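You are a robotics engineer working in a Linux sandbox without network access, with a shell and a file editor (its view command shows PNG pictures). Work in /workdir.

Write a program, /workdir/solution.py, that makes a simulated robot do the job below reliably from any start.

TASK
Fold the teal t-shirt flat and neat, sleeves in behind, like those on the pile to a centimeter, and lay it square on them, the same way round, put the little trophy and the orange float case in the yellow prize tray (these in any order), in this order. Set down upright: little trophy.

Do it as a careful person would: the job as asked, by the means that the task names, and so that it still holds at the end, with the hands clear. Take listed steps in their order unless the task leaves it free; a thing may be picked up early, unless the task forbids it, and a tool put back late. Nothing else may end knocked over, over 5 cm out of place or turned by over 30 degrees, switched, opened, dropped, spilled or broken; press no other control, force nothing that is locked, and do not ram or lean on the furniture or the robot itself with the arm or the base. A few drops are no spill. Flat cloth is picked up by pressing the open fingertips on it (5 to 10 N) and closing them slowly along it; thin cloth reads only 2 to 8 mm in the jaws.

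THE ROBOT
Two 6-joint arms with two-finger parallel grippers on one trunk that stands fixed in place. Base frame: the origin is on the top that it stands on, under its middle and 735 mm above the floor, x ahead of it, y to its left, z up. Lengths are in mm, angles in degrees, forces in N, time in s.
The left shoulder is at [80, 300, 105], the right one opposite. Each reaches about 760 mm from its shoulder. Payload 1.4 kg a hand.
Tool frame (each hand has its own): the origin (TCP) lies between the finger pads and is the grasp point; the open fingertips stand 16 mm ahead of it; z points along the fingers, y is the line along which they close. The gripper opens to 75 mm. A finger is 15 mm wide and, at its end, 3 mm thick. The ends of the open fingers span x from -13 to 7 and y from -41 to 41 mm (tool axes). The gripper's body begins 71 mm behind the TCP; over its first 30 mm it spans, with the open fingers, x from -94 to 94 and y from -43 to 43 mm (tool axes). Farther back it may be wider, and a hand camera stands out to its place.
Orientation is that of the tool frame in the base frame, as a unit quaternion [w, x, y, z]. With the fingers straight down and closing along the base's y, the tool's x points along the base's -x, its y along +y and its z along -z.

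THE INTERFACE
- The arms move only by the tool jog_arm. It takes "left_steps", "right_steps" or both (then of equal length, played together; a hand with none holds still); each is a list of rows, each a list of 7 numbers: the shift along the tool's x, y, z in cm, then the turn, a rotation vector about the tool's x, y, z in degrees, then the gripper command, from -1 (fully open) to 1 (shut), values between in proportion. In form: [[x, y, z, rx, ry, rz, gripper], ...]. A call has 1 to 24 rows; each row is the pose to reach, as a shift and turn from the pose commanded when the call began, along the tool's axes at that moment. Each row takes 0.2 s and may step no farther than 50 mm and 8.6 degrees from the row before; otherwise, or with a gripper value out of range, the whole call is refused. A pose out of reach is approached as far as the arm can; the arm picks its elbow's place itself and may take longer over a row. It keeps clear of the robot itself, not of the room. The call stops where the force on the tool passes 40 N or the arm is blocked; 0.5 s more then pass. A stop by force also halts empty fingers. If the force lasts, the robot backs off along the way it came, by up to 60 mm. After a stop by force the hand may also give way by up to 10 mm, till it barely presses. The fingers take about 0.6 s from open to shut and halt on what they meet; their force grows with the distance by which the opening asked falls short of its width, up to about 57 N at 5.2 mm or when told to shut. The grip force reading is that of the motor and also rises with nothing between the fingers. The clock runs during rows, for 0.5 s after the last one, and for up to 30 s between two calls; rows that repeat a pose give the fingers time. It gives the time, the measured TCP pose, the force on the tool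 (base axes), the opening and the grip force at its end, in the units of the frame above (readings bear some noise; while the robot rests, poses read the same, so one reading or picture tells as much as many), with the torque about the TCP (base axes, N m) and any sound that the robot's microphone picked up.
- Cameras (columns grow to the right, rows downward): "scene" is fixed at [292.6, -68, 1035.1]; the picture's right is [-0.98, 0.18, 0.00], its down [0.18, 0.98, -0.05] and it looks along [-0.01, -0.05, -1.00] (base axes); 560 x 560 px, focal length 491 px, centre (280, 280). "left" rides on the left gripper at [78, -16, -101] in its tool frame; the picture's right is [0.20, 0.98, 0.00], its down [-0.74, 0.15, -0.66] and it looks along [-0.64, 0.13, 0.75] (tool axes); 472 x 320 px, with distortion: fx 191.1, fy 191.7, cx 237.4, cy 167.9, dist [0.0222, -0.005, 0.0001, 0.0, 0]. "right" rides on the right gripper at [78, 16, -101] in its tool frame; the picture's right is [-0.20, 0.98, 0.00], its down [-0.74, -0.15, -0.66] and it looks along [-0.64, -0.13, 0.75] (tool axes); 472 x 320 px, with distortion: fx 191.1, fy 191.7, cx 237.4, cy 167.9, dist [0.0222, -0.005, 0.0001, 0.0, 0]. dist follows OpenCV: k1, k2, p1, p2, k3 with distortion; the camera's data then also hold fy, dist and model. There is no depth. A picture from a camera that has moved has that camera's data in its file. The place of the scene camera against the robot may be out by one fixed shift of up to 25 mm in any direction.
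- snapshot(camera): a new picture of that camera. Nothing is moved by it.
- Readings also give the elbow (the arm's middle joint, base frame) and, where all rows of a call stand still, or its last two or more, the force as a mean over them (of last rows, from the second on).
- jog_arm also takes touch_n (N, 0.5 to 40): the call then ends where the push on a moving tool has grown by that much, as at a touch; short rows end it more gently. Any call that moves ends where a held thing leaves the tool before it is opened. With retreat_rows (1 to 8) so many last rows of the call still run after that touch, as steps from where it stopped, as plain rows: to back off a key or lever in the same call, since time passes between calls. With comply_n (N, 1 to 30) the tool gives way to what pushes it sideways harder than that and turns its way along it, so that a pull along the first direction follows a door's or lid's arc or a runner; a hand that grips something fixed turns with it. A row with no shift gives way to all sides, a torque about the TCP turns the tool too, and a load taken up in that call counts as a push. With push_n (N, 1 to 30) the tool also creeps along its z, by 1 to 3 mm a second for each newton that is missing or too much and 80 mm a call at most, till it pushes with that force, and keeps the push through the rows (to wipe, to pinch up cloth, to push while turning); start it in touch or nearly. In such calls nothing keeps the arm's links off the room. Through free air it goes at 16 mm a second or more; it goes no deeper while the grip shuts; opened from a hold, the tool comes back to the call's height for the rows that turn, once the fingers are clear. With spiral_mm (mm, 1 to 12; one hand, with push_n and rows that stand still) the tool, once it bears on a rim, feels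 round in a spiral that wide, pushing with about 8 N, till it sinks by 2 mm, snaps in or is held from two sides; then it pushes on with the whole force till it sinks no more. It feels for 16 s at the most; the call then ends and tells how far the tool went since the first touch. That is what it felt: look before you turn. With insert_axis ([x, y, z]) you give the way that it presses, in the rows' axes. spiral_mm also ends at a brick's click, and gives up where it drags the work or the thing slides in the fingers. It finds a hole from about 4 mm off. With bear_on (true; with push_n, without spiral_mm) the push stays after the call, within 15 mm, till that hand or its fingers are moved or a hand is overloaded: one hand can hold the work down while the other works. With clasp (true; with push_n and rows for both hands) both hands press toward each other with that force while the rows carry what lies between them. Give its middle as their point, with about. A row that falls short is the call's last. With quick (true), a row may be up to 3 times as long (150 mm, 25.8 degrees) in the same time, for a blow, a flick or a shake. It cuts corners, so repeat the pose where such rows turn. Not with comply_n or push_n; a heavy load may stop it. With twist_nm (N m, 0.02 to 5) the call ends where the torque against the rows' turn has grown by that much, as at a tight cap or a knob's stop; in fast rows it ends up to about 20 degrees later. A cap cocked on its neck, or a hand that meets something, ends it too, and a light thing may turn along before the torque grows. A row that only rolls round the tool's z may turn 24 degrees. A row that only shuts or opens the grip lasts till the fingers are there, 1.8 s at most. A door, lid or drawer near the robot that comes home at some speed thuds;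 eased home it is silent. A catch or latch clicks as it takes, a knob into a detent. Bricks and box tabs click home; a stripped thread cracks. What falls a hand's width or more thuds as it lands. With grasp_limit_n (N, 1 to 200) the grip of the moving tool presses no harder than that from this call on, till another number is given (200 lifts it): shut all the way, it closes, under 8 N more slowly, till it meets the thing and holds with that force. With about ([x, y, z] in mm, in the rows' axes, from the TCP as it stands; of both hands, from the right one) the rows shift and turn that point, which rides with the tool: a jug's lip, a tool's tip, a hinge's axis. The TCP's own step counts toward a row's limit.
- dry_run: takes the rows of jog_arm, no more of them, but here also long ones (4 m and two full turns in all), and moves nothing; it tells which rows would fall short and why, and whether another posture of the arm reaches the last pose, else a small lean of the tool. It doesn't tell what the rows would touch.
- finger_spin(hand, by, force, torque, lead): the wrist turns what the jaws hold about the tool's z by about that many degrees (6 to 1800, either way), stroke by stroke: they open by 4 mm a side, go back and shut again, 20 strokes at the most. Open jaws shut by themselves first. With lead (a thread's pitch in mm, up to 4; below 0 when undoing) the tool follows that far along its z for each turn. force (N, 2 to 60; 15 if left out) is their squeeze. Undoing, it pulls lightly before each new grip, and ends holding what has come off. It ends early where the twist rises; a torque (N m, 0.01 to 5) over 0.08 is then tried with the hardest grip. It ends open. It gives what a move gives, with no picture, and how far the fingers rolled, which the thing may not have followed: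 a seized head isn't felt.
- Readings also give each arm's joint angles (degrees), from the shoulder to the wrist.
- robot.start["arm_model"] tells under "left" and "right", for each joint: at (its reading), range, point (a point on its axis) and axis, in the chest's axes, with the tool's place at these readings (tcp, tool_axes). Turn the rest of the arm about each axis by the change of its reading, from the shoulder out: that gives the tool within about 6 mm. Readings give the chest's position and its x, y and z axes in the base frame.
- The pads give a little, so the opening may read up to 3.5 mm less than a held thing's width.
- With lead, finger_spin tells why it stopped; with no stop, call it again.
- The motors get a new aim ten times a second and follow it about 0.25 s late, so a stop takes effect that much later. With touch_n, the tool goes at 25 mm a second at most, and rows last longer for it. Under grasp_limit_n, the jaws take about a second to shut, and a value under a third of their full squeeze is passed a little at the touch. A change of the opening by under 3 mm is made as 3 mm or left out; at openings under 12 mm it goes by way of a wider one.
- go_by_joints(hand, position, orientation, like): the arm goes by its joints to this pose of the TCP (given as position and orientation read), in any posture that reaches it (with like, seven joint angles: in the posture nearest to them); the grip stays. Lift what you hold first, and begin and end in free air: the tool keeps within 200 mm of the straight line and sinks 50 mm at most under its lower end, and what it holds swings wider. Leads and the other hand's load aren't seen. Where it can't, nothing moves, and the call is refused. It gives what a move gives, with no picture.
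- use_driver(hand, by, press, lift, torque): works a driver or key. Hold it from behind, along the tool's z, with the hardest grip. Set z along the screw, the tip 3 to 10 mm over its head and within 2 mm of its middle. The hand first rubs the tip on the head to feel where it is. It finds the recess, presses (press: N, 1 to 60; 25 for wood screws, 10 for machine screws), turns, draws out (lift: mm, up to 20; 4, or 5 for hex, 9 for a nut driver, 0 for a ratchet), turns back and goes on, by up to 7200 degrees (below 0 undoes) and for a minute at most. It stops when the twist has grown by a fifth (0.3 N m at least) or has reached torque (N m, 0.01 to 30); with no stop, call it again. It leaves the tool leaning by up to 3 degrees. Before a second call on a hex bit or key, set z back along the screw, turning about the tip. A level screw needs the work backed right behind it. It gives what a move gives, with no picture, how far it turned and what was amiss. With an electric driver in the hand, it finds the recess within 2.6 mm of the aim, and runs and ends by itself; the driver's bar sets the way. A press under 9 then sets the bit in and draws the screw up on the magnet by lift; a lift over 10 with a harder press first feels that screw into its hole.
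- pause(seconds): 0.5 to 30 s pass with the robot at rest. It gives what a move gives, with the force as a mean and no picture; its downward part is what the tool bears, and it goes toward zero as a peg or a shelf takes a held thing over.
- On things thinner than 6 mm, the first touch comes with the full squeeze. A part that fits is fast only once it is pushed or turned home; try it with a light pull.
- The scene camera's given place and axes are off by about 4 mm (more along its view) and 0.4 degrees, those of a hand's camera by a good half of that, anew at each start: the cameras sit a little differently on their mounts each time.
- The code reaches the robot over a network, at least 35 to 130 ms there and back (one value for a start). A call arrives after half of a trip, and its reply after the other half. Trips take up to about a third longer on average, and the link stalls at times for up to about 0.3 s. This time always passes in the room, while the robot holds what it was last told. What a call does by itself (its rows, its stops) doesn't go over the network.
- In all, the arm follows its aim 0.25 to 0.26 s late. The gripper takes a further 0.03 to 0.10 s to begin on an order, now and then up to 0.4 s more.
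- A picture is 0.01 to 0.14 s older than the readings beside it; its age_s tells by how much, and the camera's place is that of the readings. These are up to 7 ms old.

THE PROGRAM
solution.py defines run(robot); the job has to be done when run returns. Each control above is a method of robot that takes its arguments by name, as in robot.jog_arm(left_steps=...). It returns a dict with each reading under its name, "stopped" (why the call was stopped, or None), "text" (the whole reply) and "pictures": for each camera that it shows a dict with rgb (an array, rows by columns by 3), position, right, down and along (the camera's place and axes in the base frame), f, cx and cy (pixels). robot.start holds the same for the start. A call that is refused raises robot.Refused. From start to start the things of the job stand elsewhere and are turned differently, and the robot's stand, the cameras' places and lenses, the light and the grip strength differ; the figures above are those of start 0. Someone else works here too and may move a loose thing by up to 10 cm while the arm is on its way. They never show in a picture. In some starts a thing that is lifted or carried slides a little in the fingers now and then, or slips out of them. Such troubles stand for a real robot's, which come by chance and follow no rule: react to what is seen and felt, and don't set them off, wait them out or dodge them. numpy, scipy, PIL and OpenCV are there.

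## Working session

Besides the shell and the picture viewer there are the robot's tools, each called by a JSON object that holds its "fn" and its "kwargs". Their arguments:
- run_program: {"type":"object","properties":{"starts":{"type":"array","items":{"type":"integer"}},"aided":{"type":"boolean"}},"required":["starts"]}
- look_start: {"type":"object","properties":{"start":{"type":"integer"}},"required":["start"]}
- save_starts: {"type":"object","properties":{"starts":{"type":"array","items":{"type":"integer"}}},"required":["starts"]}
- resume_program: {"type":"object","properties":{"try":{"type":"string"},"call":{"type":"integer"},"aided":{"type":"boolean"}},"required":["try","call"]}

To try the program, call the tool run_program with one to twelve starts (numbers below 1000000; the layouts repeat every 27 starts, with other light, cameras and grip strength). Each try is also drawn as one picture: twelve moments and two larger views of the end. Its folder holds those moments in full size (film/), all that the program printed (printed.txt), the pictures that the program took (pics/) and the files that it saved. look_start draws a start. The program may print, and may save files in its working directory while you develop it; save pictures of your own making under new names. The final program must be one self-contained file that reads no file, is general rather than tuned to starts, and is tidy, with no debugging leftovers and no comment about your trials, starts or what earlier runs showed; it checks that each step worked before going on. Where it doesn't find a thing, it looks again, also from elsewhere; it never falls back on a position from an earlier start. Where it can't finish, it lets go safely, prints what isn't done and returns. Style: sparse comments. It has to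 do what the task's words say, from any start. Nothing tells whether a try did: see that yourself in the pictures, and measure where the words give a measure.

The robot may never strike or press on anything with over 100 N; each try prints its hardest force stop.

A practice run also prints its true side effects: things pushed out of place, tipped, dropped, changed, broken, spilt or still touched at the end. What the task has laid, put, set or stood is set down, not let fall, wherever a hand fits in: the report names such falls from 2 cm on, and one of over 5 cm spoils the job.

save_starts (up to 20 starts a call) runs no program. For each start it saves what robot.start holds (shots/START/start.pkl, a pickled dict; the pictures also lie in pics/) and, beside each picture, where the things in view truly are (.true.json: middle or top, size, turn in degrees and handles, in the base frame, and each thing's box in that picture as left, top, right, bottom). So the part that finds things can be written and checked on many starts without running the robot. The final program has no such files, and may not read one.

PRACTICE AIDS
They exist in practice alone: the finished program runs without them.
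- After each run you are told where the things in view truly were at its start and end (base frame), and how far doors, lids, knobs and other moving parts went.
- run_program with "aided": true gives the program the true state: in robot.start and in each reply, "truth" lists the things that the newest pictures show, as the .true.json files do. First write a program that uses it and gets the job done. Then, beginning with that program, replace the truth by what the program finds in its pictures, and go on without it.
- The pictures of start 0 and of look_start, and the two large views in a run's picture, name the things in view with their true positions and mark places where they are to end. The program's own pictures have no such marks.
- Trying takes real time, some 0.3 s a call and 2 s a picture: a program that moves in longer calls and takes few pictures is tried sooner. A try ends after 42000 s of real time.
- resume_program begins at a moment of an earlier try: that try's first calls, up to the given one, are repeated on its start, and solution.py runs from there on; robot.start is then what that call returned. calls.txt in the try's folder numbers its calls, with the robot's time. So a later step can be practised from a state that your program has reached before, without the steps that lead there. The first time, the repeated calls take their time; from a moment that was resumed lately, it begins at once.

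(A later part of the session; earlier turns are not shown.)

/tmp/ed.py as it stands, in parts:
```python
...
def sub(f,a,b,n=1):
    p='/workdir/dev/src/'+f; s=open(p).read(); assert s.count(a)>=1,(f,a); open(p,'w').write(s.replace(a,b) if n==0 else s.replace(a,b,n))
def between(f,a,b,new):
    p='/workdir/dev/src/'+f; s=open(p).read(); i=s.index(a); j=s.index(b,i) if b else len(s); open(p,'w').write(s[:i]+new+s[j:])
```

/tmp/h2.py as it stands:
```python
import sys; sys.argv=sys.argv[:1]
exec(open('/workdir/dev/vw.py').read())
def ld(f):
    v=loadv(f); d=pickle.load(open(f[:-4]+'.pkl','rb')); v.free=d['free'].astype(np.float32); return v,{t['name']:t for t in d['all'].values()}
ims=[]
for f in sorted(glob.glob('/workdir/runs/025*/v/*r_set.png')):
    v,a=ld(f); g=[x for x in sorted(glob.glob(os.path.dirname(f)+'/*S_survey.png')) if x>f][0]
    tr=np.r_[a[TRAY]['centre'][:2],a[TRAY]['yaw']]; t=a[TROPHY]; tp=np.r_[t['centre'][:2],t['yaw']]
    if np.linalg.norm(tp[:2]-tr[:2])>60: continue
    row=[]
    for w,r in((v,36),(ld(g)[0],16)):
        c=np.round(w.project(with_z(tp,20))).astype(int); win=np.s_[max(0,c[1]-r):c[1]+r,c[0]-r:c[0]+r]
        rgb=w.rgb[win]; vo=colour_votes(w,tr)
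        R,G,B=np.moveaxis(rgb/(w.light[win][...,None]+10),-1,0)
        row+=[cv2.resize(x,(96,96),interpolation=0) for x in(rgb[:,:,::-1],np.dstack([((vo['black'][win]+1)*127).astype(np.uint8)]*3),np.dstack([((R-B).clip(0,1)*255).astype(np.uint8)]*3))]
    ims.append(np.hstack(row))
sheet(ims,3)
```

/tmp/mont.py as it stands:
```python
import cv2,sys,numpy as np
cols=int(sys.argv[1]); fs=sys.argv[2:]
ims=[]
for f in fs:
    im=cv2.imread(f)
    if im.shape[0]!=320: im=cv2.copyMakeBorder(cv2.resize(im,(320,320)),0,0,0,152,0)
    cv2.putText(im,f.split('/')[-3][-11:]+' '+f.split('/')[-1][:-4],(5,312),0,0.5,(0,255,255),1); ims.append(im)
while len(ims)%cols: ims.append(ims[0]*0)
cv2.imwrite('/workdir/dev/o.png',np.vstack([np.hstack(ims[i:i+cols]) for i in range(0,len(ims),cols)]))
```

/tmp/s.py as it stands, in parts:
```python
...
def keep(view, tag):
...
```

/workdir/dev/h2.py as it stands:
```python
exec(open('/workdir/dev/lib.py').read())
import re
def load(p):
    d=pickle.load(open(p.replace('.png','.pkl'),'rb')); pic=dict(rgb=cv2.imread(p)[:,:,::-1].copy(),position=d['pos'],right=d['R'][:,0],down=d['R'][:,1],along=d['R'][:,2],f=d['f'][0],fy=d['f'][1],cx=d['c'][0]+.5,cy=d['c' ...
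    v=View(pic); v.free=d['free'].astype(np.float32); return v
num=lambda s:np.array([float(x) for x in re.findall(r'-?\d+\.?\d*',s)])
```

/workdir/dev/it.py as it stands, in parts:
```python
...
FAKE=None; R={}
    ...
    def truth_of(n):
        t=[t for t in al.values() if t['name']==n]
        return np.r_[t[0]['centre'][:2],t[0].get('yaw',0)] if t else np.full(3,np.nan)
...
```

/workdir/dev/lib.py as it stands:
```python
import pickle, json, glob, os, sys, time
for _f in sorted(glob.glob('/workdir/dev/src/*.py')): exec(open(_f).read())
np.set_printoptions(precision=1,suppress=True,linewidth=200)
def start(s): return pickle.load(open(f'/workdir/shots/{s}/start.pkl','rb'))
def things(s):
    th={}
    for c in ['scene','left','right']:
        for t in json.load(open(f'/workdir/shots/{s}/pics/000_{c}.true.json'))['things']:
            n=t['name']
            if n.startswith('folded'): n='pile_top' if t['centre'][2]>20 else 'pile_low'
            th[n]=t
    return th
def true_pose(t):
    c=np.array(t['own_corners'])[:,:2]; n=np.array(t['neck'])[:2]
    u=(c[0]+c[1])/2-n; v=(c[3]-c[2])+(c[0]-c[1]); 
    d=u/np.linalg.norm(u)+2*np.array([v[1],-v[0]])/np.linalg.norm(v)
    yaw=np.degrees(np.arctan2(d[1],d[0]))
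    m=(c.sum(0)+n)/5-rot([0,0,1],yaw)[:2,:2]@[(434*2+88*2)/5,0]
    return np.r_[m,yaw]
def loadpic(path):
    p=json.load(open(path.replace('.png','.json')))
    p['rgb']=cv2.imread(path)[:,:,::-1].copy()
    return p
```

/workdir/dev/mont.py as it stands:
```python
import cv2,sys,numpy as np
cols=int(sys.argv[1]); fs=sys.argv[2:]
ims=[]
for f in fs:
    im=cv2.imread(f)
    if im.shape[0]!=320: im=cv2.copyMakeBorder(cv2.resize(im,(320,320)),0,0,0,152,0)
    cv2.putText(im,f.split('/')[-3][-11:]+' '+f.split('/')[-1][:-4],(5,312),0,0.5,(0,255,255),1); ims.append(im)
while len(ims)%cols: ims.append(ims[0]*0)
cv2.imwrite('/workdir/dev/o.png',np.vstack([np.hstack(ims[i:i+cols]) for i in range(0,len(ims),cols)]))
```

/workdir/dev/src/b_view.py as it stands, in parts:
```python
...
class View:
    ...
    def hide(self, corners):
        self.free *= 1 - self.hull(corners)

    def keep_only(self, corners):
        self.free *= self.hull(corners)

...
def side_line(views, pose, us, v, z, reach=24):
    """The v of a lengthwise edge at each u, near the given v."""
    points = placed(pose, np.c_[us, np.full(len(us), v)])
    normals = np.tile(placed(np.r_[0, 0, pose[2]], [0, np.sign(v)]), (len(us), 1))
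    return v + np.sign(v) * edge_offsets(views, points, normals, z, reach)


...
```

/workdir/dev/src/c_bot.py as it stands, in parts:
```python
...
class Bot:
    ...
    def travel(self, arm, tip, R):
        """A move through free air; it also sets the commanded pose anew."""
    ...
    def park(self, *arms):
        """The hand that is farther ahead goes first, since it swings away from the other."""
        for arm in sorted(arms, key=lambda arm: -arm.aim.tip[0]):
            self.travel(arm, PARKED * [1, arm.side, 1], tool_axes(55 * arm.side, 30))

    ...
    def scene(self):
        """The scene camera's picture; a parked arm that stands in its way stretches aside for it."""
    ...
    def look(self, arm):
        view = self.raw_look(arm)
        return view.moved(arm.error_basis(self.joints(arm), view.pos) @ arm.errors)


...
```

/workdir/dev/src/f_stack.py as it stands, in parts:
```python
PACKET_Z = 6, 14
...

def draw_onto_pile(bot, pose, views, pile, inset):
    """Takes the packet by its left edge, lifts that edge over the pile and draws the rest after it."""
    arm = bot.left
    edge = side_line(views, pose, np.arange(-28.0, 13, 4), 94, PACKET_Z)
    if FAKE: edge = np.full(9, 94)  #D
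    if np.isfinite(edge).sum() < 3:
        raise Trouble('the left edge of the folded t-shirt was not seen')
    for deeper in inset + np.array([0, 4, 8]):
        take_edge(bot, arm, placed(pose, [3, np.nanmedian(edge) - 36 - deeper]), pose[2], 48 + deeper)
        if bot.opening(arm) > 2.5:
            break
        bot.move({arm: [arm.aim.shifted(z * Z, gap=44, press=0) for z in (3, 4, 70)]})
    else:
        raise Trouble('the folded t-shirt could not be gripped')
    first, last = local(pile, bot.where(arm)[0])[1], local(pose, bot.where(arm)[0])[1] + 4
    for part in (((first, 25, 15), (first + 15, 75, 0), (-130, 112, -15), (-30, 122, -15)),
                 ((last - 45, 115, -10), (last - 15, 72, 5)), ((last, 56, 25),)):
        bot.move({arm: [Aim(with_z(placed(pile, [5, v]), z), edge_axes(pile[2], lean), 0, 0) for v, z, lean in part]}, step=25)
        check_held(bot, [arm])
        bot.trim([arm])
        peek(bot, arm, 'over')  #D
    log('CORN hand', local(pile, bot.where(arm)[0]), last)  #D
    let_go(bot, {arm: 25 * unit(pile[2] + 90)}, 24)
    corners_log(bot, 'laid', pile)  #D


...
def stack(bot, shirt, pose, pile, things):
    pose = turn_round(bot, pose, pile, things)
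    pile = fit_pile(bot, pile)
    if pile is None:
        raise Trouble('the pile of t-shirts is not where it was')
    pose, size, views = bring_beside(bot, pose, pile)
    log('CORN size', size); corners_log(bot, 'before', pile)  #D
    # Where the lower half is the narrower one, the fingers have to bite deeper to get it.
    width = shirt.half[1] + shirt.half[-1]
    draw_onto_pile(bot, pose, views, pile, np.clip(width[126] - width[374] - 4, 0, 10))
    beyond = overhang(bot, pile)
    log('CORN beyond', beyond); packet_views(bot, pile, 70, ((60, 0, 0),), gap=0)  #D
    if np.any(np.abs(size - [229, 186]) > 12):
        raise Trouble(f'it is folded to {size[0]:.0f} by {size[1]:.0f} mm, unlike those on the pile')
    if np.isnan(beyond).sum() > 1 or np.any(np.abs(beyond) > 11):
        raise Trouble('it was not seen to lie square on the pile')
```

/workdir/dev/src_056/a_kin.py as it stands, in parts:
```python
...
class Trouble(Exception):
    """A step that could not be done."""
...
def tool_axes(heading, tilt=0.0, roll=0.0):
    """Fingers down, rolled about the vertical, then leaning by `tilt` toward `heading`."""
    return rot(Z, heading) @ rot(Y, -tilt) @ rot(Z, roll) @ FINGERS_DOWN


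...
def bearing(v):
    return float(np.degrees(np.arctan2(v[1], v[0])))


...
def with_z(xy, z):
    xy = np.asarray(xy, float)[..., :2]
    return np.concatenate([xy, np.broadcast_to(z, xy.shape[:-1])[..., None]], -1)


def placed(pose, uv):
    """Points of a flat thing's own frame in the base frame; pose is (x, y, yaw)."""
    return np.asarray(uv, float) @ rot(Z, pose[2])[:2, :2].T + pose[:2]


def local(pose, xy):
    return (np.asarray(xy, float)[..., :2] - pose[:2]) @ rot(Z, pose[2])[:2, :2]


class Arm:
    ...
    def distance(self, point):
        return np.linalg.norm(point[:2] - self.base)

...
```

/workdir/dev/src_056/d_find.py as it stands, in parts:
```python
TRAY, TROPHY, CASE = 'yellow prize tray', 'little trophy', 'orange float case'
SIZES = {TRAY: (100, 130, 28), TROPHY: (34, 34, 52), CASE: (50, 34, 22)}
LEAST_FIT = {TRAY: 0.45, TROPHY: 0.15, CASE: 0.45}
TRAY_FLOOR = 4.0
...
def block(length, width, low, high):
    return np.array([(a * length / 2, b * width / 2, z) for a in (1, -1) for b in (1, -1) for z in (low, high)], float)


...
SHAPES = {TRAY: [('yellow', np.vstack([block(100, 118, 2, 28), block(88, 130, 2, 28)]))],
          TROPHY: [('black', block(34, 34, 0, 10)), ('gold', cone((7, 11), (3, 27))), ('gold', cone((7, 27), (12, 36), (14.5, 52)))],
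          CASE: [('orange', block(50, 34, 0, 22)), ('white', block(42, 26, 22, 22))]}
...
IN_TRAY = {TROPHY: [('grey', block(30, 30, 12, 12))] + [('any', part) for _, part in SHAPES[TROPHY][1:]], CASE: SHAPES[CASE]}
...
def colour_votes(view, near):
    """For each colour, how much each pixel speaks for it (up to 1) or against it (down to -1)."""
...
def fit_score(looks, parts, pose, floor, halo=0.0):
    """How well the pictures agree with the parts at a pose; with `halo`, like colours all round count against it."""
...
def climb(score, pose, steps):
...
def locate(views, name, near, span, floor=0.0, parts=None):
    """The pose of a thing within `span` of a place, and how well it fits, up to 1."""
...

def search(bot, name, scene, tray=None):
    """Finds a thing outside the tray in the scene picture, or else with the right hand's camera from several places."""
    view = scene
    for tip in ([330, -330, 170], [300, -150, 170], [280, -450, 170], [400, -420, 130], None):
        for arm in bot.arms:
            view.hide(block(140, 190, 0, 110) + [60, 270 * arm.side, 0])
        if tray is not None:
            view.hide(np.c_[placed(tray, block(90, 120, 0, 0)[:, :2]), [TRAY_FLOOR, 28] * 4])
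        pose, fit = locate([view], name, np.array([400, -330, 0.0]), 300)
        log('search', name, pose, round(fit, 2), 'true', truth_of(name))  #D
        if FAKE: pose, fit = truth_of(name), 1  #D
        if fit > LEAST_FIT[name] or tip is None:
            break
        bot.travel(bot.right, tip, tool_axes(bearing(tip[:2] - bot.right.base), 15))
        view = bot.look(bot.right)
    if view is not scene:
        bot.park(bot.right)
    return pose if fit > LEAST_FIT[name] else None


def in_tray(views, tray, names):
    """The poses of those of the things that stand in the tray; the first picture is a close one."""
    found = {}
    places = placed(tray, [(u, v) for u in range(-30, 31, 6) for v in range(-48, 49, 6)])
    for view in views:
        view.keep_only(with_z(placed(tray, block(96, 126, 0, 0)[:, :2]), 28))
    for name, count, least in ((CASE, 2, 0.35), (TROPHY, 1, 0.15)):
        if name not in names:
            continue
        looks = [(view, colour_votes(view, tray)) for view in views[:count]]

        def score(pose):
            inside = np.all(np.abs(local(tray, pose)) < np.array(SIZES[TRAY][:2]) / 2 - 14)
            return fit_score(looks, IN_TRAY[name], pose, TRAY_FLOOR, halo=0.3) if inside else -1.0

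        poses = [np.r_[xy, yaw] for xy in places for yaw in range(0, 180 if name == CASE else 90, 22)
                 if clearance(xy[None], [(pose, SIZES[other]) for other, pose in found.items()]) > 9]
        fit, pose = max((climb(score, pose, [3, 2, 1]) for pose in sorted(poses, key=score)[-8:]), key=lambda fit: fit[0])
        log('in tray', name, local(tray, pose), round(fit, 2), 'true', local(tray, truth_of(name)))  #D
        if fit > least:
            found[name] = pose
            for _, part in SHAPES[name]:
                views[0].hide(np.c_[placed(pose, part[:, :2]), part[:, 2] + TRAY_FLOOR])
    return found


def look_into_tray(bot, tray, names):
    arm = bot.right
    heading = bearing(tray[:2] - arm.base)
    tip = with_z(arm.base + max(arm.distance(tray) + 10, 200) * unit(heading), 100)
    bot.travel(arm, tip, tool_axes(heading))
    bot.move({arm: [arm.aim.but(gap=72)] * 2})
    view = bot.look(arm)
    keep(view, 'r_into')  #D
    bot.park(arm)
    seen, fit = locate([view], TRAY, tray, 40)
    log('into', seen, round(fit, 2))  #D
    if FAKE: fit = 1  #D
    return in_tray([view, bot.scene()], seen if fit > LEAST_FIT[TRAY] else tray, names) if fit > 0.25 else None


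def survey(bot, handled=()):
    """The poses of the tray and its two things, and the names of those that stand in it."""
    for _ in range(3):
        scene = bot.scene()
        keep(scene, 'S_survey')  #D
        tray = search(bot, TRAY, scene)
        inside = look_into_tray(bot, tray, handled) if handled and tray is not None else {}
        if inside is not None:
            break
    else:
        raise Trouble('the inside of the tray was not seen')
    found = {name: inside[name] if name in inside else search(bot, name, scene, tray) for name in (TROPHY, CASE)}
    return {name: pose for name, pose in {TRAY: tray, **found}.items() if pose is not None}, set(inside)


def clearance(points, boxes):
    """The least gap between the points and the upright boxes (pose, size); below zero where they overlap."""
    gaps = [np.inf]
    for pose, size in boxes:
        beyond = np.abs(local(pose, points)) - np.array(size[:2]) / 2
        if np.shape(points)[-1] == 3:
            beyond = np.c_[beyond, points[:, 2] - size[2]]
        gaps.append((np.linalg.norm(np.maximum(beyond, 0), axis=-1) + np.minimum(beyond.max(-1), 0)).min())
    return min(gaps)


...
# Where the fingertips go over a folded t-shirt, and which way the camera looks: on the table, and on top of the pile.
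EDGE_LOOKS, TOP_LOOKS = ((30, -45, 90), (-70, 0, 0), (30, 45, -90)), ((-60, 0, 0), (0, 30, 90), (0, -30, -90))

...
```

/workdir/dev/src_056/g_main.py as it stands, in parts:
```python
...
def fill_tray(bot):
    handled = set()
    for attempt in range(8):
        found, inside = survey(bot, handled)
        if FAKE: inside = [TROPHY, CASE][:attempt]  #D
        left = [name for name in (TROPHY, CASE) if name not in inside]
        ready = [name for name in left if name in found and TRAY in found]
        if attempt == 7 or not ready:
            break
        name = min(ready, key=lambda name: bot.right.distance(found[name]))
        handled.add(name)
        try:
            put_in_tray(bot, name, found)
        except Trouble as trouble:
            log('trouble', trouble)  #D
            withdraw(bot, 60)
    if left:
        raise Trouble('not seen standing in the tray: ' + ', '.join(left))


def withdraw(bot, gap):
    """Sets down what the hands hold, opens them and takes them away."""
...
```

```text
truly, at the start (base frame, mm): teal t-shirt middle [338.0, -19.0, 2.0], its own corners (two of the hem, then the upper outer ends) [[568.0, 149.0, 2.0], [571.0, -184.0, 2.0], [226.0, -272.0, 3.0], [221.0, 232.0, 3.0]], the middle of its top edge [135.0, -21.0, 2.0], 100% lying open; little trophy middle [404.0, -265.0, 26.0], turned 91.0 degrees; derby tray top [329.0, -350.0, 4.0], turned 88.0 degrees; orange float case middle [528.0, -273.0, 11.0], turned -147.0 degrees; folded teal t-shirt middle [409.0, 376.0, 31.0], turned 77.0 degrees; folded teal t-shirt middle [411.0, 375.0, 10.0], turned 74.0 degrees; yellow prize tray middle [329.0, -350.0, 14.0], turned 88.0 degrees; spoon case middle [392.0, 557.0, 8.0], turned 82.0 degrees; jig case middle [482.0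, 560.0, 8.0], turned 96.0 degrees; flat box left side middle [399.0, 641.0, 2.0], turned to 0.0 degrees (shut 90.0, open 0.0); flat box left front ear middle [495.0, 641.0, 2.0], turned to -0.0 degrees (shut 90.0, open 0.0)
truly, at the end (base frame, mm): teal t-shirt middle [338.0, -19.0, 2.0], its own corners (two of the hem, then the upper outer ends) [[568.0, 149.0, 2.0], [571.0, -184.0, 2.0], [226.0, -272.0, 3.0], [221.0, 232.0, 3.0]], the middle of its top edge [135.0, -21.0, 2.0], 100% lying open; little trophy middle [404.0, -265.0, 26.0], turned 91.0 degrees; derby tray top [329.0, -350.0, 4.0], turned 88.0 degrees; orange float case middle [528.0, -273.0, 11.0], turned -147.0 degrees; yellow prize tray middle [329.0, -350.0, 14.0], turned 88.0 degrees; spoon case middle [392.0, 557.0, 8.0], turned 82.0 degrees; folded teal t-shirt middle [409.0, 376.0, 31.0], turned 77.0 degrees; folded teal t-shirt middle [411.0, 375.0, 10.0], turned 74.0 degrees; flat box left side middle [399.0, 641.0, 2.0], turned to 0.0 degrees (shut 90.0, open 0.0); jig case middle [482.0, 560.0, 8.0], turned 96.0 degrees; flat box middle [399.0, 755.0, 2.0], turned 90.0 degrees; flat box left front ear middle [495.0, 641.0, 2.0], turned to -0.0 degrees (shut 90.0, open 0.0)
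truly, parts that move: flat box left side turns from 90 (shut) to 0 (open) degrees: 0 at the start, 0 to 0 on the way, 0 at the end; flat box left front ear turns from 90 (shut) to 0 (open) degrees: -0 at the start, -0 to -0 on the way, -0 at the end

start 201: the program ran to its end; ended at 15 s after 20 calls; force stops 0; side effects: none; picture: runs/064_start201/film.png
truly, at the start (base frame, mm): teal t-shirt middle [344.0, -117.0, 2.0], its own corners (two of the hem, then the upper outer ends) [[572.0, 54.0, 2.0], [579.0, -279.0, 2.0], [234.0, -372.0, 3.0], [224.0, 133.0, 3.0]], the middle of its top edge [141.0, -121.0, 2.0], 100% lying open; little trophy middle [511.0, -324.0, 26.0], turned -59.0 degrees; derby tray top [312.0, -472.0, 4.0], turned 95.0 degrees; orange float case middle [525.0, -456.0, 11.0], turned 95.0 degrees; folded teal t-shirt middle [352.0, 287.0, 31.0], turned 96.0 degrees; folded teal t-shirt middle [352.0, 280.0, 10.0], turned 94.0 degrees; spoon case middle [392.0, 457.0, 8.0], turned 82.0 degrees; sinker tin middle [302.0, 455.0, 8.0], turned 90.0 degrees; jig case middle [482.0, 460.0, 8.0], turned 96.0 degrees; yellow prize tray middle [312.0, -472.0, 14.0], turned 95.0 degrees; flat box left side middle [399.0, 541.0, 2.0], turned to 0.0 degrees (shut 90.0, open 0.0); flat box left back ear middle [305.0, 541.0, 2.0], turned to 0.0 degrees (shut 90.0, open 0.0); flat box left front ear middle [495.0, 541.0, 2.0], turned to -0.0 degrees (shut 90.0, open 0.0); flat box middle [399.0, 655.0, 2.0], turned 90.0 degrees; flat box front wall middle [493.0, 655.0, 2.0], turned to -0.0 degrees (shut 90.0, open 0.0); flat box wall top middle [519.0, 655.0, 2.0], turned to -0.0 degrees (shut 90.0, open 0.0)
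truly, at the end (base frame, mm): teal t-shirt middle [344.0, -117.0, 2.0], its own corners (two of the hem, then the upper outer ends) [[572.0, 54.0, 2.0], [579.0, -279.0, 2.0], [234.0, -372.0, 3.0], [224.0, 133.0, 3.0]], the middle of its top edge [141.0, -121.0, 2.0], 100% lying open; little trophy middle [511.0, -324.0, 26.0], turned -59.0 degrees; derby tray top [312.0, -472.0, 4.0], turned 95.0 degrees; orange float case middle [525.0, -456.0, 11.0], turned 95.0 degrees; yellow prize tray middle [312.0, -472.0, 14.0], turned 95.0 degrees; sinker tin middle [302.0, 455.0, 8.0], turned 90.0 degrees; flat box left back ear middle [305.0, 541.0, 2.0], turned to 0.0 degrees (shut 90.0, open 0.0); spoon case middle [392.0, 457.0, 8.0], turned 82.0 degrees; flat box left side middle [399.0, 541.0, 2.0], turned to 0.0 degrees (shut 90.0, open 0.0); folded teal t-shirt middle [352.0, 287.0, 31.0], turned 96.0 degrees; folded teal t-shirt middle [352.0, 280.0, 10.0], turned 94.0 degrees; flat box middle [399.0, 655.0, 2.0], turned 90.0 degrees; jig case middle [482.0, 460.0, 8.0], turned 96.0 degrees; flat box left front ear middle [495.0, 541.0, 2.0], turned to -0.0 degrees (shut 90.0, open 0.0); flat box front wall middle [493.0, 655.0, 2.0], turned to -0.0 degrees (shut 90.0, open 0.0); flat box wall top middle [519.0, 655.0, 2.0], turned to -0.0 degrees (shut 90.0, open 0.0)
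truly, parts that move: flat box left side turns from 90 (shut) to 0 (open) degrees: 0 at the start, 0 to 0 on the way, 0 at the end; flat box left back ear turns from 90 (shut) to 0 (open) degrees: 0 at the start, 0 to 0 on the way, 0 at the end; flat box left front ear turns from 90 (shut) to 0 (open) degrees: -0 at the start, -0 to -0 on the way, -0 at the end; flat box front wall turns from 90 (shut) to 0 (open) degrees: -0 at the start, -0 to -0 on the way, -0 at the end; flat box wall top turns from 90 (shut) to 0 (open) degrees: -0 at the start, -0 to -0 on the way, -0 at the end

start 202: the program ran to its end; ended at 16 s after 20 calls; force stops 0; side effects: none; picture: runs/064_start202/film.png
truly, at the start (base frame, mm): teal t-shirt middle [353.0, -114.0, 2.0], its own corners (two of the hem, then the upper outer ends) [[583.0, 54.0, 2.0], [586.0, -278.0, 2.0], [240.0, -367.0, 3.0], [236.0, 137.0, 3.0]], the middle of its top edge [150.0, -116.0, 2.0], 100% lying open; little trophy middle [445.0, -415.0, 26.0], turned 154.0 degrees; derby tray top [265.0, -459.0, 4.0], turned 89.0 degrees; orange float case middle [520.0, -470.0, 11.0], turned -55.0 degrees; folded teal t-shirt middle [383.0, 281.0, 31.0], turned 84.0 degrees; folded teal t-shirt middle [385.0, 283.0, 10.0], turned 82.0 degrees; sinker tin middle [352.0, 455.0, 8.0], turned 90.0 degrees; spoon case middle [442.0, 457.0, 8.0], turned 82.0 degrees; yellow prize tray middle [265.0, -459.0, 14.0], turned 89.0 degrees; jig case middle [532.0, 460.0, 8.0], turned 96.0 degrees; flat box left back ear middle [355.0, 541.0, 2.0], turned to 0.0 degrees (shut 90.0, open 0.0); flat box left side middle [449.0, 541.0, 2.0], turned to 0.0 degrees (shut 90.0, open 0.0); flat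 box left front ear middle [545.0, 541.0, 2.0], turned to -0.0 degrees (shut 90.0, open 0.0); flat box back wall middle [354.0, 655.0, 2.0], turned to -0.0 degrees (shut 90.0, open 0.0); flat box middle [449.0, 655.0, 2.0], turned 90.0 degrees; flat box front wall middle [543.0, 655.0, 2.0], turned to -0.0 degrees (shut 90.0, open 0.0)
truly, at the end (base frame, mm): teal t-shirt middle [353.0, -114.0, 2.0], its own corners (two of the hem, then the upper outer ends) [[583.0, 54.0, 2.0], [586.0, -278.0, 2.0], [240.0, -367.0, 3.0], [236.0, 137.0, 3.0]], the middle of its top edge [150.0, -116.0, 2.0], 100% lying open; little trophy middle [445.0, -415.0, 26.0], turned 154.0 degrees; derby tray top [265.0, -459.0, 4.0], turned 89.0 degrees; orange float case middle [520.0, -470.0, 11.0], turned -55.0 degrees; yellow prize tray middle [265.0, -459.0, 14.0], turned 89.0 degrees; sinker tin middle [352.0, 455.0, 8.0], turned 90.0 degrees; flat box left back ear middle [355.0, 541.0, 2.0], turned to 0.0 degrees (shut 90.0, open 0.0); folded teal t-shirt middle [383.0, 281.0, 31.0], turned 84.0 degrees; spoon case middle [442.0, 457.0, 8.0], turned 82.0 degrees; flat box back wall middle [354.0, 655.0, 2.0], turned to -0.0 degrees (shut 90.0, open 0.0); flat box left side middle [449.0, 541.0, 2.0], turned to 0.0 degrees (shut 90.0, open 0.0); folded teal t-shirt middle [385.0, 283.0, 10.0], turned 82.0 degrees; flat box middle [449.0, 655.0, 2.0], turned 90.0 degrees; jig case middle [532.0, 460.0, 8.0], turned 96.0 degrees; flat box left front ear middle [545.0, 541.0, 2.0], turned to -0.0 degrees (shut 90.0, open 0.0)
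truly, parts that move: flat box left back ear turns from 90 (shut) to 0 (open) degrees: 0 at the start, 0 to 0 on the way, 0 at the end; flat box left side turns from 90 (shut) to 0 (open) degrees: 0 at the start, 0 to 0 on the way, 0 at the end; flat box left front ear turns from 90 (shut) to 0 (open) degrees: -0 at the start, -0 to -0 on the way, -0 at the end; flat box back wall turns from 90 (shut) to 0 (open) degrees: -0 at the start, -0 to -0 on the way, -0 at the end; flat box front wall turns from 90 (shut) to 0 (open) degrees: -0 at the start, -0 to -0 on the way, -0 at the end

start 203: the program ran to its end; ended at 15 s after 20 calls; force stops 0; side effects: none; picture: runs/064_start203/film.png
truly, at the start (base frame, mm): teal t-shirt middle [382.0, -64.0, 2.0], its own corners (two of the hem, then the upper outer ends) [[615.0, 101.0, 2.0], [612.0, -232.0, 2.0], [265.0, -315.0, 3.0], [269.0, 189.0, 3.0]], the middle of its top edge [179.0, -62.0, 2.0], 100% lying open; little trophy middle [369.0, -313.0, 26.0], turned -45.0 degrees; derby tray top [239.0, -419.0, 4.0], turned 85.0 degrees; orange float case middle [508.0, -315.0, 11.0], turned -89.0 degrees; folded teal t-shirt middle [345.0, 338.0, 31.0], turned 94.0 degrees; folded teal t-shirt middle [344.0, 333.0, 10.0], turned 92.0 degrees; yellow prize tray middle [239.0, -419.0, 14.0], turned 85.0 degrees; spoon case middle [392.0, 507.0, 8.0], turned 82.0 degrees; sinker tin middle [302.0, 505.0, 8.0], turned 90.0 degrees; jig case middle [482.0, 510.0, 8.0], turned 96.0 degrees; flat box left side middle [399.0, 591.0, 2.0], turned to 0.0 degrees (shut 90.0, open 0.0); flat box left front ear middle [495.0, 591.0, 2.0], turned to -0.0 degrees (shut 90.0, open 0.0); flat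 box middle [399.0, 705.0, 2.0], turned 90.0 degrees; flat box front wall middle [493.0, 705.0, 2.0], turned to -0.0 degrees (shut 90.0, open 0.0); flat box wall top middle [519.0, 705.0, 2.0], turned to -0.0 degrees (shut 90.0, open 0.0); flat box inner wall middle [544.0, 705.0, 2.0], turned to 0.0 degrees (shut 90.0, open 0.0)
truly, at the end (base frame, mm): teal t-shirt middle [382.0, -64.0, 2.0], its own corners (two of the hem, then the upper outer ends) [[615.0, 101.0, 2.0], [612.0, -232.0, 2.0], [265.0, -315.0, 3.0], [269.0, 189.0, 3.0]], the middle of its top edge [179.0, -62.0, 2.0], 100% lying open; little trophy middle [369.0, -313.0, 26.0], turned -45.0 degrees; derby tray top [239.0, -419.0, 4.0], turned 85.0 degrees; orange float case middle [508.0, -315.0, 11.0], turned -89.0 degrees; yellow prize tray middle [239.0, -419.0, 14.0], turned 85.0 degrees; sinker tin middle [302.0, 505.0, 8.0], turned 90.0 degrees; folded teal t-shirt middle [345.0, 338.0, 31.0], turned 94.0 degrees; spoon case middle [392.0, 507.0, 8.0], turned 82.0 degrees; folded teal t-shirt middle [344.0, 333.0, 10.0], turned 92.0 degrees; flat box left side middle [399.0, 591.0, 2.0], turned to 0.0 degrees (shut 90.0, open 0.0); jig case middle [482.0, 510.0, 8.0], turned 96.0 degrees; flat box middle [399.0, 705.0, 2.0], turned 90.0 degrees; flat box left front ear middle [495.0, 591.0, 2.0], turned to -0.0 degrees (shut 90.0, open 0.0); flat box front wall middle [493.0, 705.0, 2.0], turned to -0.0 degrees (shut 90.0, open 0.0)
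truly, parts that move: flat box left side turns from 90 (shut) to 0 (open) degrees: 0 at the start, 0 to 0 on the way, 0 at the end; flat box left front ear turns from 90 (shut) to 0 (open) degrees: -0 at the start, -0 to -0 on the way, -0 at the end; flat box front wall turns from 90 (shut) to 0 (open) degrees: -0 at the start, -0 to -0 on the way, -0 at the end; flat box wall top turns from 90 (shut) to 0 (open) degrees: -0 at the start, -0 to -0 on the way, -0 at the end; flat box inner wall turns from 90 (shut) to 0 (open) degrees: 0 at the start, 0 to 0 on the way, 0 at the end

start 204: the program ran to its end; ended at 15 s after 20 calls; force stops 0; side effects: none; picture: runs/064_start204/film.png
truly, at the start (base frame, mm): teal t-shirt middle [314.0, -121.0, 2.0], its own corners (two of the hem, then the upper outer ends) [[545.0, 46.0, 2.0], [546.0, -287.0, 2.0], [200.0, -373.0, 4.0], [199.0, 131.0, 3.0]], the middle of its top edge [111.0, -121.0, 2.0], 100% lying open; little trophy middle [478.0, -362.0, 26.0], turned 72.0 degrees; derby tray top [196.0, -431.0, 4.0], turned 87.0 degrees; orange float case middle [377.0, -485.0, 11.0], turned -107.0 degrees; folded teal t-shirt middle [396.0, 266.0, 31.0], turned 106.0 degrees; folded teal t-shirt middle [397.0, 258.0, 10.0], turned 104.0 degrees; jig case middle [432.0, 460.0, 8.0], turned 96.0 degrees; spoon case middle [342.0, 457.0, 8.0], turned 82.0 degrees; yellow prize tray middle [196.0, -431.0, 14.0], turned 87.0 degrees; sinker tin middle [252.0, 455.0, 8.0], turned 90.0 degrees; flat box left side middle [349.0, 541.0, 2.0], turned to 0.0 degrees (shut 90.0, open 0.0); flat box left front ear middle [445.0, 541.0, 2.0], turned to -0.0 degrees (shut 90.0, open 0.0); flat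 box front wall middle [443.0, 655.0, 2.0], turned to -0.0 degrees (shut 90.0, open 0.0); flat box middle [349.0, 655.0, 2.0], turned 90.0 degrees; flat box wall top middle [469.0, 655.0, 2.0], turned to -0.0 degrees (shut 90.0, open 0.0); flat box inner wall middle [494.0, 655.0, 2.0], turned to 0.0 degrees (shut 90.0, open 0.0)
truly, at the end (base frame, mm): teal t-shirt middle [314.0, -121.0, 2.0], its own corners (two of the hem, then the upper outer ends) [[545.0, 46.0, 2.0], [546.0, -287.0, 2.0], [200.0, -373.0, 4.0], [199.0, 131.0, 3.0]], the middle of its top edge [111.0, -121.0, 2.0], 100% lying open; little trophy middle [478.0, -362.0, 26.0], turned 72.0 degrees; derby tray top [196.0, -431.0, 4.0], turned 87.0 degrees; orange float case middle [377.0, -485.0, 11.0], turned -107.0 degrees; yellow prize tray middle [196.0, -431.0, 14.0], turned 87.0 degrees; sinker tin middle [252.0, 455.0, 8.0], turned 90.0 degrees; flat box left lid wing middle [163.0, 551.0, 2.0], turned to 0.0 degrees (shut 90.0, open 0.0); flat box left back ear middle [255.0, 541.0, 2.0], turned to 0.0 degrees (shut 90.0, open 0.0); spoon case middle [342.0, 457.0, 8.0], turned 82.0 degrees; flat box lid middle [165.0, 655.0, 2.0], turned to -0.0 degrees (shut 90.0, open 0.0); flat box left side middle [349.0, 541.0, 2.0], turned to 0.0 degrees (shut 90.0, open 0.0); flat box back wall middle [254.0, 655.0, 2.0], turned to -0.0 degrees (shut 90.0, open 0.0); box leaflet middle [-47.0, 655.0, 133.0], turned 90.0 degrees; flat box middle [349.0, 655.0, 2.0], turned 90.0 degrees; jig case middle [432.0, 460.0, 8.0], turned 96.0 degrees; flat box left front ear middle [445.0, 541.0, 2.0], turned to -0.0 degrees (shut 90.0, open 0.0)
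truly, parts that move: flat box left side turns from 90 (shut) to 0 (open) degrees: 0 at the start, 0 to 0 on the way, 0 at the end; flat box left front ear turns from 90 (shut) to 0 (open) degrees: -0 at the start, -0 to -0 on the way, -0 at the end; flat box front wall turns from 90 (shut) to 0 (open) degrees: -0 at the start, -0 to -0 on the way, -0 at the end; flat box wall top turns from 90 (shut) to 0 (open) degrees: -0 at the start, -0 to -0 on the way, -0 at the end; flat box inner wall turns from 90 (shut) to 0 (open) degrees: 0 at the start, 0 to 0 on the way, 0 at the end; flat box lid turns from 90 (shut) to 0 (open) degrees: -0 at the start, -0 to -0 on the way, -0 at the end; flat box left lid wing turns from 90 (shut) to 0 (open) degrees: 0 at the start, 0 to 0 on the way, 0 at the end; flat box left back ear turns from 90 (shut) to 0 (open) degrees: 0 at the start, 0 to 0 on the way, 0 at the end
```

```bash
cd /workdir; cat > /tmp/t2.py <<'EOF'
exec(open('/workdir/dev/h2.py').read())
from multiprocessing import Pool
def log(*a): pass
def job(d):
    out=[]
    fs=sorted(glob.glob(d+'/v/*r_out.png'))
    th=pickle.load(open(fs[-1].replace('png','pkl'),'rb'))['all']
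    for name in (TRAY,TROPHY,CASE):
        t=th[name+'False']; tr=th[TRAY+'False']; tray=np.r_[tr['centre'][:2],tr['yaw']]
        row=[]
        for f in fs:
            v=load(f)
            for side in (1,-1): v.hide(block(140,190,0,110)+[60,270*side,0]) if False else None
            if name!=TRAY: v.hide(np.c_[placed(tray, block(90, 120, 0, 0)[:, :2]), [TRAY_FLOOR, 28] * 4])
            pose,fit=locate([v],name,np.array([400,-330,0.]),300)
            e=np.linalg.norm(pose[:2]-t['centre'][:2])
            row.append(f"{fit:5.2f}{' ' if e<50 else ('!' if fit>LEAST_FIT[name] else 'x')}")
        out.append(f"{d[-3:]} {name[-4:]} {int(t['centre'][0])},{int(t['centre'][1])} "+' '.join(row))
    return out
with Pool(8) as p: R=p.map(job,sorted(glob.glob('/workdir/runs/064_*')))
for k in range(3):
    for r in R: print(r[k])
EOF
nproc; time OMP_NUM_THREADS=1 python3 /tmp/t2.py; python3 dev/mont.py 4 runs/064_start205/v/*r_out.png
```

```text
2
124 tray 270,-409  0.94   0.93   0.87   0.93   0.29x  0.22x  0.92   0.90 
200 tray 329,-350  0.92   0.71   0.82   0.89   0.67   0.08x  0.91   0.83 
201 tray 312,-472  0.89   0.93   0.97   0.87   0.93   0.94   0.88   0.89 
202 tray 265,-459  0.85   0.93   0.88   0.92   0.11x  0.04x  0.86   0.85 
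203 tray 239,-419  0.92   0.80   0.82   0.77   0.13x  0.11x  0.88   0.89 
204 tray 196,-431  0.84   0.14x  0.26x  0.78   0.16x  0.10x  0.93   0.92 
205 tray 270,-409  0.84   0.55   0.75   0.87   0.15x  0.09x  0.95   0.77 
212 tray 270,-369  0.97   0.95   0.91   0.97   0.26x  0.18x  0.97   0.94 
253 tray 319,-345  0.91   0.95   0.95   0.97   0.90   0.12x  0.94   0.89 
286 tray 270,-409  0.94   0.92   0.90   0.97   0.18x  0.14x  0.97   0.91 
556 tray 270,-409  0.92   0.86   0.86   0.94   0.18x  0.13x  0.96   0.90 
637 tray 270,-409  0.98   0.96   0.91   0.98   0.24x  0.17x  0.99   0.95 
124 ophy 422,-282  0.58   0.54   0.55   0.38   0.50   0.00x  0.54   0.56 
200 ophy 404,-265  0.50   0.55   0.44   0.11x  0.46   0.33!  0.47!  0.43 
201 ophy 511,-324  0.02x  0.39  -1.00x  0.27   0.53   0.33   0.34   0.47 
202 ophy 445,-415  0.41   0.46   0.51   0.49   0.48   0.54   0.45   0.48 
203 ophy 369,-313  0.48   0.33   0.44   0.33!  0.48   0.26!  0.35   0.42 
204 ophy 478,-362 -1.00x  0.46   0.46   0.50   0.50   0.52   0.49   0.08x
205 ophy 422,-282  0.58   0.54   0.56   0.33   0.52   0.23!  0.55   0.54 
212 ophy 444,-355 -1.00x  0.57   0.47   0.59   0.46   0.58   0.62   0.13x
253 ophy 541,-260  0.57  -1.00x -1.00x  0.13x  0.50   0.24   0.24!  0.46 
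286 ophy 422,-282  0.55   0.51   0.49   0.23   0.48   0.25!  0.38   0.51 
556 ophy 422,-282  0.55   0.51   0.49   0.33   0.47   0.22!  0.55   0.52 
637 ophy 422,-282  0.49   0.54   0.47   0.32   0.48   0.17!  0.50   0.45 
124 case 503,-276  0.76   0.77  -0.12   0.83   0.85   0.85   0.68   0.61 
200 case 528,-273  0.60   0.07x  0.19   0.65   0.57   0.57   0.84   0.58 
201 case 525,-456  0.63   0.68   0.64   0.38   0.63   0.65   0.58   0.75 
202 case 520,-470  0.55   0.40   0.61   0.10   0.72   0.68   0.61   0.47 
203 case 508,-315  0.05x  0.71   0.66   0.69   0.76   0.66   0.67   0.67 
204 case 377,-485  0.60   0.63   0.74   0.68   0.72   0.67   0.61   0.65 
205 case 503,-276  0.56   0.37   0.03   0.57   0.50   0.57   0.40   0.43 
212 case 529,-338  0.02x  0.85   0.60   0.86   0.86   0.86   0.82   0.76 
253 case 484,-341  0.07   0.72   0.73   0.75   0.72   0.79   0.77   0.15x
286 case 503,-276  0.75   0.70   0.18   0.70   0.68   0.68   0.61   0.54 
556 case 503,-276  0.71   0.62   0.08   0.71   0.64   0.71   0.58   0.50 
637 case 503,-276  0.72   0.71   0.04x  0.80   0.75   0.78   0.71   0.62 
real	0m32.499s
user	1m0.342s
sys	0m2.436s
```

View /workdir/dev/o.png

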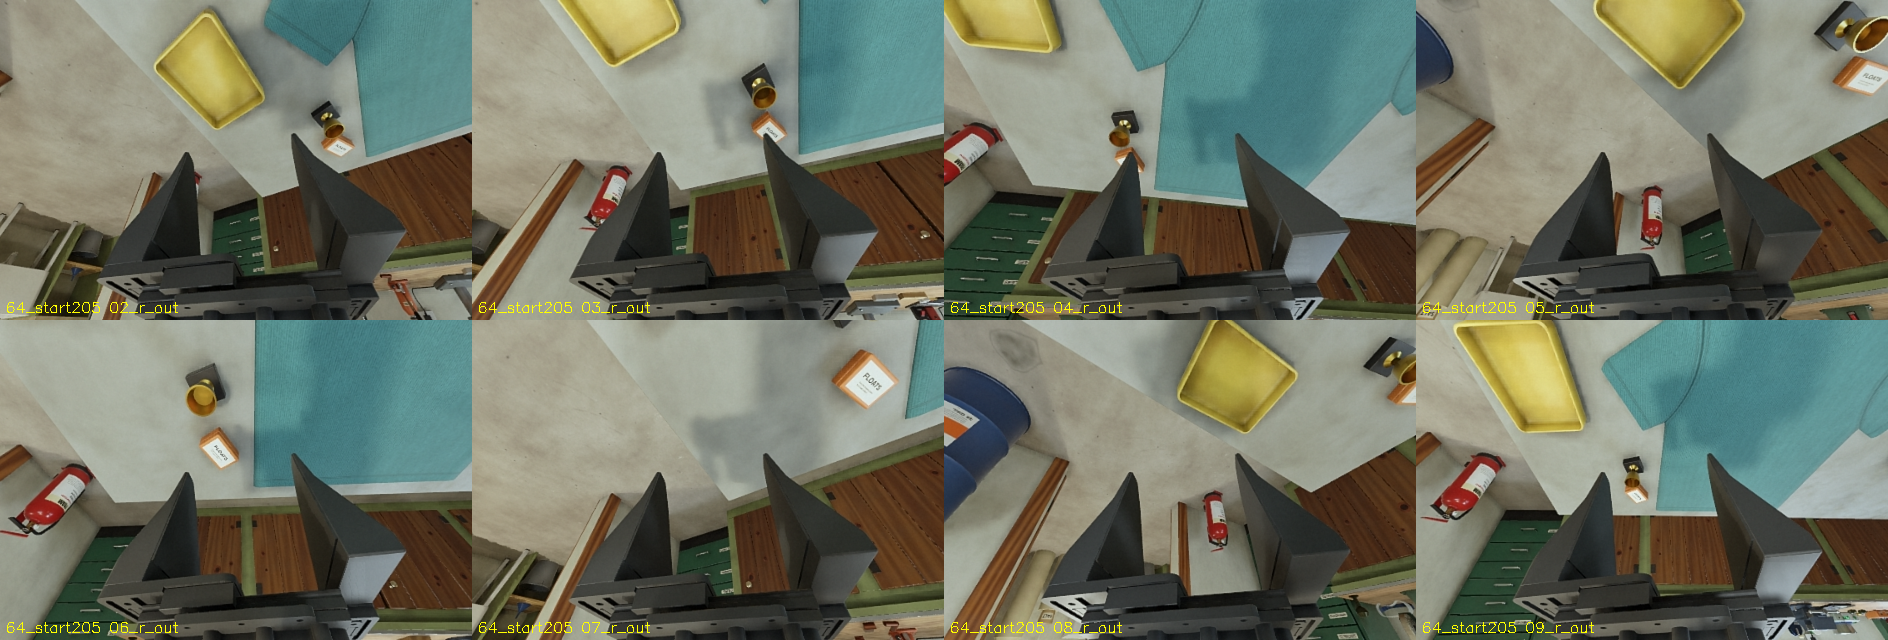

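```bash
cd /workdir; cat /tmp/ed.py; cat > /tmp/p1.py <<'EOF'
exec(open('/tmp/ed.py').read())
s=open('/workdir/dev/src/d_find.py').read()
a=s.index('def search('); b=s.index('def in_tray(')
s=s[:a]+'''def right_side_views(bot, closely):
    """Pictures of the table's right side: the scene camera's, or the right hand's from several places."""
    arm, views = bot.right, []
    if not closely:
        view = bot.scene()
        keep(view, 'S_survey')  #D
        view.hide(block(140, 190, 0, 110) + [60, -270, 0])
        return [view]
    for tip in np.array([(250, -250, 190), (440, -250, 130), (410, -390, 160), (270, -420, 190)], float):
        bot.travel(arm, tip, tool_axes(bearing(tip[:2] - arm.base)))
        views.append(bot.look(arm))
        keep(views[-1], 'r_out')  #D
    bot.park(arm)
    return views


def search(views, name, tray=None):
    """The pose of a thing outside the tray, from the picture that shows it best; None if none does."""
    for view in views if tray is not None else []:
        view.hide(np.c_[placed(tray, block(90, 120, 0, 0)[:, :2]), [TRAY_FLOOR, 28] * 4])
    pose, fit = max((locate([view], name, np.array([400, -330, 0.0]), 300) for view in views), key=lambda found: found[1])
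    log('search', len(views), name, pose, round(fit, 2), 'true', truth_of(name))  #D
    if FAKE: pose, fit = truth_of(name), 1  #D
    return pose if fit > LEAST_FIT[name] else None


'''+s[b:]
a=s.index('def survey('); b=s.index('def clearance(')
s=s[:a]+'''def survey(bot, handled=(), closely=False):
    """The poses of the tray and its two things, and the names of those that stand in it."""
    for attempt in range(3):
        views = right_side_views(bot, closely or bot.oblique or attempt > 0)
        tray = search(views, TRAY)
        inside = look_into_tray(bot, tray, handled) if handled and tray is not None else {}
        if inside is not None:
            found = {TRAY: tray} | {name: inside[name] if name in inside else search(views, name, tray) for name in (TROPHY, CASE)}
            if attempt or all(pose is not None for pose in found.values()):
                return {name: pose for name, pose in found.items() if pose is not None}, set(inside)
    raise Trouble('the inside of the tray was not seen')


'''+s[b:]
open('/workdir/dev/src/d_find.py','w').write(s)
sub('d_find.py',"((30, -45, 90), (-70, 0, 0), (30, 45, -90))","((30, -57, 90), (-78, 0, 0), (30, 57, -90))")
sub('g_main.py','''    handled = set()
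    for attempt in range(8):
        found, inside = survey(bot, handled)''','''    handled, closely = [], False
    for attempt in range(8):
        found, inside = survey(bot, handled, closely)''')
sub('g_main.py','''        name = min(ready, key=lambda name: bot.right.distance(found[name]))
        handled.add(name)''','''        name = min(ready, key=lambda name: (handled.count(name) // 3, bot.right.distance(found[name])))
        handled.append(name)''')
sub('g_main.py','''            withdraw(bot, 60)
''','''            withdraw(bot, 60)
            closely = True
''')
sub('f_stack.py','''    edge = side_line(views, pose, np.arange(-28.0, 13, 4), 94, PACKET_Z)
    if FAKE: edge = np.full(9, 94)  #D
    if np.isfinite(edge).sum() < 3:
        raise Trouble('the left edge of the folded t-shirt was not seen')
''','''    edge = np.nanmedian(np.r_[side_line(views, pose, np.arange(-28.0, 13, 4), size[1] / 2, PACKET_Z, 16), size[1] / 2])
''')
sub('f_stack.py','np.nanmedian(edge) - 36','edge - 36')
sub('f_stack.py','def draw_onto_pile(bot, pose, views, pile, inset)','def draw_onto_pile(bot, pose, size, views, pile, inset)')
sub('f_stack.py','draw_onto_pile(bot, pose, views, pile, np','draw_onto_pile(bot, pose, size, views, pile, np')
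EOF
python3 /tmp/p1.py; python3 -V; grep -h "into \[" runs/0[45]*/log.txt runs/063*/log.txt | awk '{print $NF}' | sort -n | head -8 | tr '\n' ' '; echo; cat dev/it.py
```

```text
import re
def sub(f,a,b,n=1):
    p='/workdir/dev/src/'+f; s=open(p).read(); assert s.count(a)>=1,(f,a); open(p,'w').write(s.replace(a,b) if n==0 else s.replace(a,b,n))
def between(f,a,b,new):
    p='/workdir/dev/src/'+f; s=open(p).read(); i=s.index(a); j=s.index(b,i) if b else len(s); open(p,'w').write(s[:i]+new+s[j:])
Python 3.13.15
0.4 0.45 0.48 0.5 0.53 0.54 0.55 0.55 
# it.py RUNS : in_tray on all saved close pictures
import sys,re; _a=sys.argv; sys.argv=_a[:1]
exec(open('/workdir/dev/vw.py').read())
FAKE=None; R={}
def log(*a):
    if a[0]=='in tray':
        ins=np.all(np.abs(a[5])<[50,65]); R.setdefault((a[1],bool(ins)),[]).append((a[3],round(float(np.linalg.norm(a[2]-a[5]))) if ins else '',f.split('/')[-3][:3]+f.split('/')[-3][9:]+'/'+f.split('/')[-1][:2]))
for f in [f for r in _a[1:] for f in sorted(glob.glob(f'/workdir/runs/{r}_start*/v/*r_into.png'))]:
    v=loadv(f); d=pickle.load(open(f[:-4]+'.pkl','rb')); al=d['all']
    v.free=d['free'].astype(np.float32)
    def truth_of(n):
        t=[t for t in al.values() if t['name']==n]
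        return np.r_[t[0]['centre'][:2],t[0].get('yaw',0)] if t else np.full(3,np.nan)
    seen,fit=locate([v],TRAY,truth_of(TRAY),40)
    if fit>0.45: in_tray([v],seen,(CASE,TROPHY))
for k,v in R.items(): print(k,len(v),*['%.2f %s %s;'%x for x in (sorted(v)[:8] if k[1] else sorted(v)[-5:])])
```

```bash
cd /workdir; ls runs | cut -c1-3 | uniq -c | tail -22 | tr '\n' ' '; echo; time OMP_NUM_THREADS=1 python3 dev/it.py 063 055 054 053 052 051 050 049 048 047 046 045 044 043 2>&1 | tail -6
```

```text
      1 037       1 038       1 039       1 040       1 041       1 042      12 043       1 044      12 045       1 046       1 047       1 048       1 049       1 050      12 051      12 052       1 053      12 054      12 055      12 056      12 063      12 064 
('orange float case', False) 79 -0.13  0459/55; -0.09  063124/60; -0.08  05566/46; -0.02  05571/17; -0.01  05566/39;
('little trophy', True) 144 0.25 4 05573/46; 0.34 5 05573/53; 0.35 2 05439/55; 0.36 2 05439/62; 0.36 3 05219/54; 0.36 4 0529/51; 0.37 2 05565/22; 0.37 3 05119/52;
('orange float case', True) 130 -0.01 10 04323/21; 0.54 5 063205/67; 0.55 4 063205/64; 0.55 4 063205/73; 0.56 10 04319/69; 0.57 2 0456/81; 0.57 5 063205/79; 0.58 5 063205/70;
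('little trophy', False) 65 0.00  0513/54; 0.00  0513/64; 0.00  0513/69; 0.00  0513/74; 0.00  0513/79;
real	3m54.517s
user	3m51.967s
sys	0m2.319s
```

```bash
cd /workdir; cat > /tmp/p2.py <<'EOF'
exec(open('/tmp/ed.py').read())
between('d_find.py','def in_tray(','def look_into_tray(','''def in_tray(view, tray, names):
    """The poses of those of the things that stand in the tray."""
    found = {}
    places = placed(tray, [(u, v) for u in range(-30, 31, 6) for v in range(-48, 49, 6)])
    view.keep_only(with_z(placed(tray, block(96, 126, 0, 0)[:, :2]), 28))
    for name, least in ((CASE, 0.35), (TROPHY, 0.15)):
        if name not in names:
            continue
        looks = [(view, colour_votes(view, tray))]

        def score(pose):
            inside = np.all(np.abs(local(tray, pose)) < np.array(SIZES[TRAY][:2]) / 2 - 14)
            return fit_score(looks, IN_TRAY[name], pose, TRAY_FLOOR, halo=0.3) if inside else -1.0

        poses = [np.r_[xy, yaw] for xy in places for yaw in range(0, 180 if name == CASE else 90, 22)
                 if clearance(xy[None], [(pose, SIZES[other]) for other, pose in found.items()]) > 9]
        fit, pose = max((climb(score, pose, [3, 2, 1]) for pose in sorted(poses, key=score)[-8:]), key=lambda fit: fit[0])
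        log('in tray', name, local(tray, pose), round(fit, 2), 'true', local(tray, truth_of(name)))  #D
        if fit > least:
            found[name] = pose
            for _, part in SHAPES[name]:
                view.hide(np.c_[placed(pose, part[:, :2]), part[:, 2] + TRAY_FLOOR])
    return found


''')
sub('d_find.py','in_tray([view, bot.scene()], seen','in_tray(view, seen')
EOF
python3 /tmp/p2.py; sed -i 's/in_tray(\[v\],seen/in_tray(v,seen/' dev/it.py; python3 dev/build.py; time python3 dev/fake.py 205 253 201 2>&1 | tail -8; cat dev/cams.py
```

```text
FAKE near 57 (109, 'l4', 'fore') [ 174. -137.   91.] [490. -41.  88.]
FAKE near 91 (105, 'fore', 'l4') [491.  47.  87.] [175. 143.  96.]
Not done, the t-shirt: it was not seen to lie square on the pile
253 calls 226 t 321
FAKE near 52 (108, 'l4', 'fore') [ 176. -136.   91.] [491. -39.  87.]
FAKE near 86 (105, 'fore', 'l4') [491.  49.  87.] [175. 144.  96.]
Not done, the t-shirt: it was not seen to lie square on the pile
201 calls 206 t 297
import json,glob
import numpy as np
np.set_printoptions(precision=2,suppress=True)
seen={}
for f in sorted(glob.glob('/workdir/runs/*/pics/000_scene.json'))+glob.glob('/workdir/shots/*/pics/000_scene.json'):
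    s=int(f.split('/')[3].split('start')[-1]); d=json.load(open(f))
    seen[s]=d
print(len(seen))
for s,d in sorted(seen.items(),key=lambda x:x[1]['along'][2])[-24:]: print(s,s%27,np.round(d['position']),np.array(d['along']),d['f'])
real	1m5.387s
user	1m2.967s
sys	0m3.038s
```

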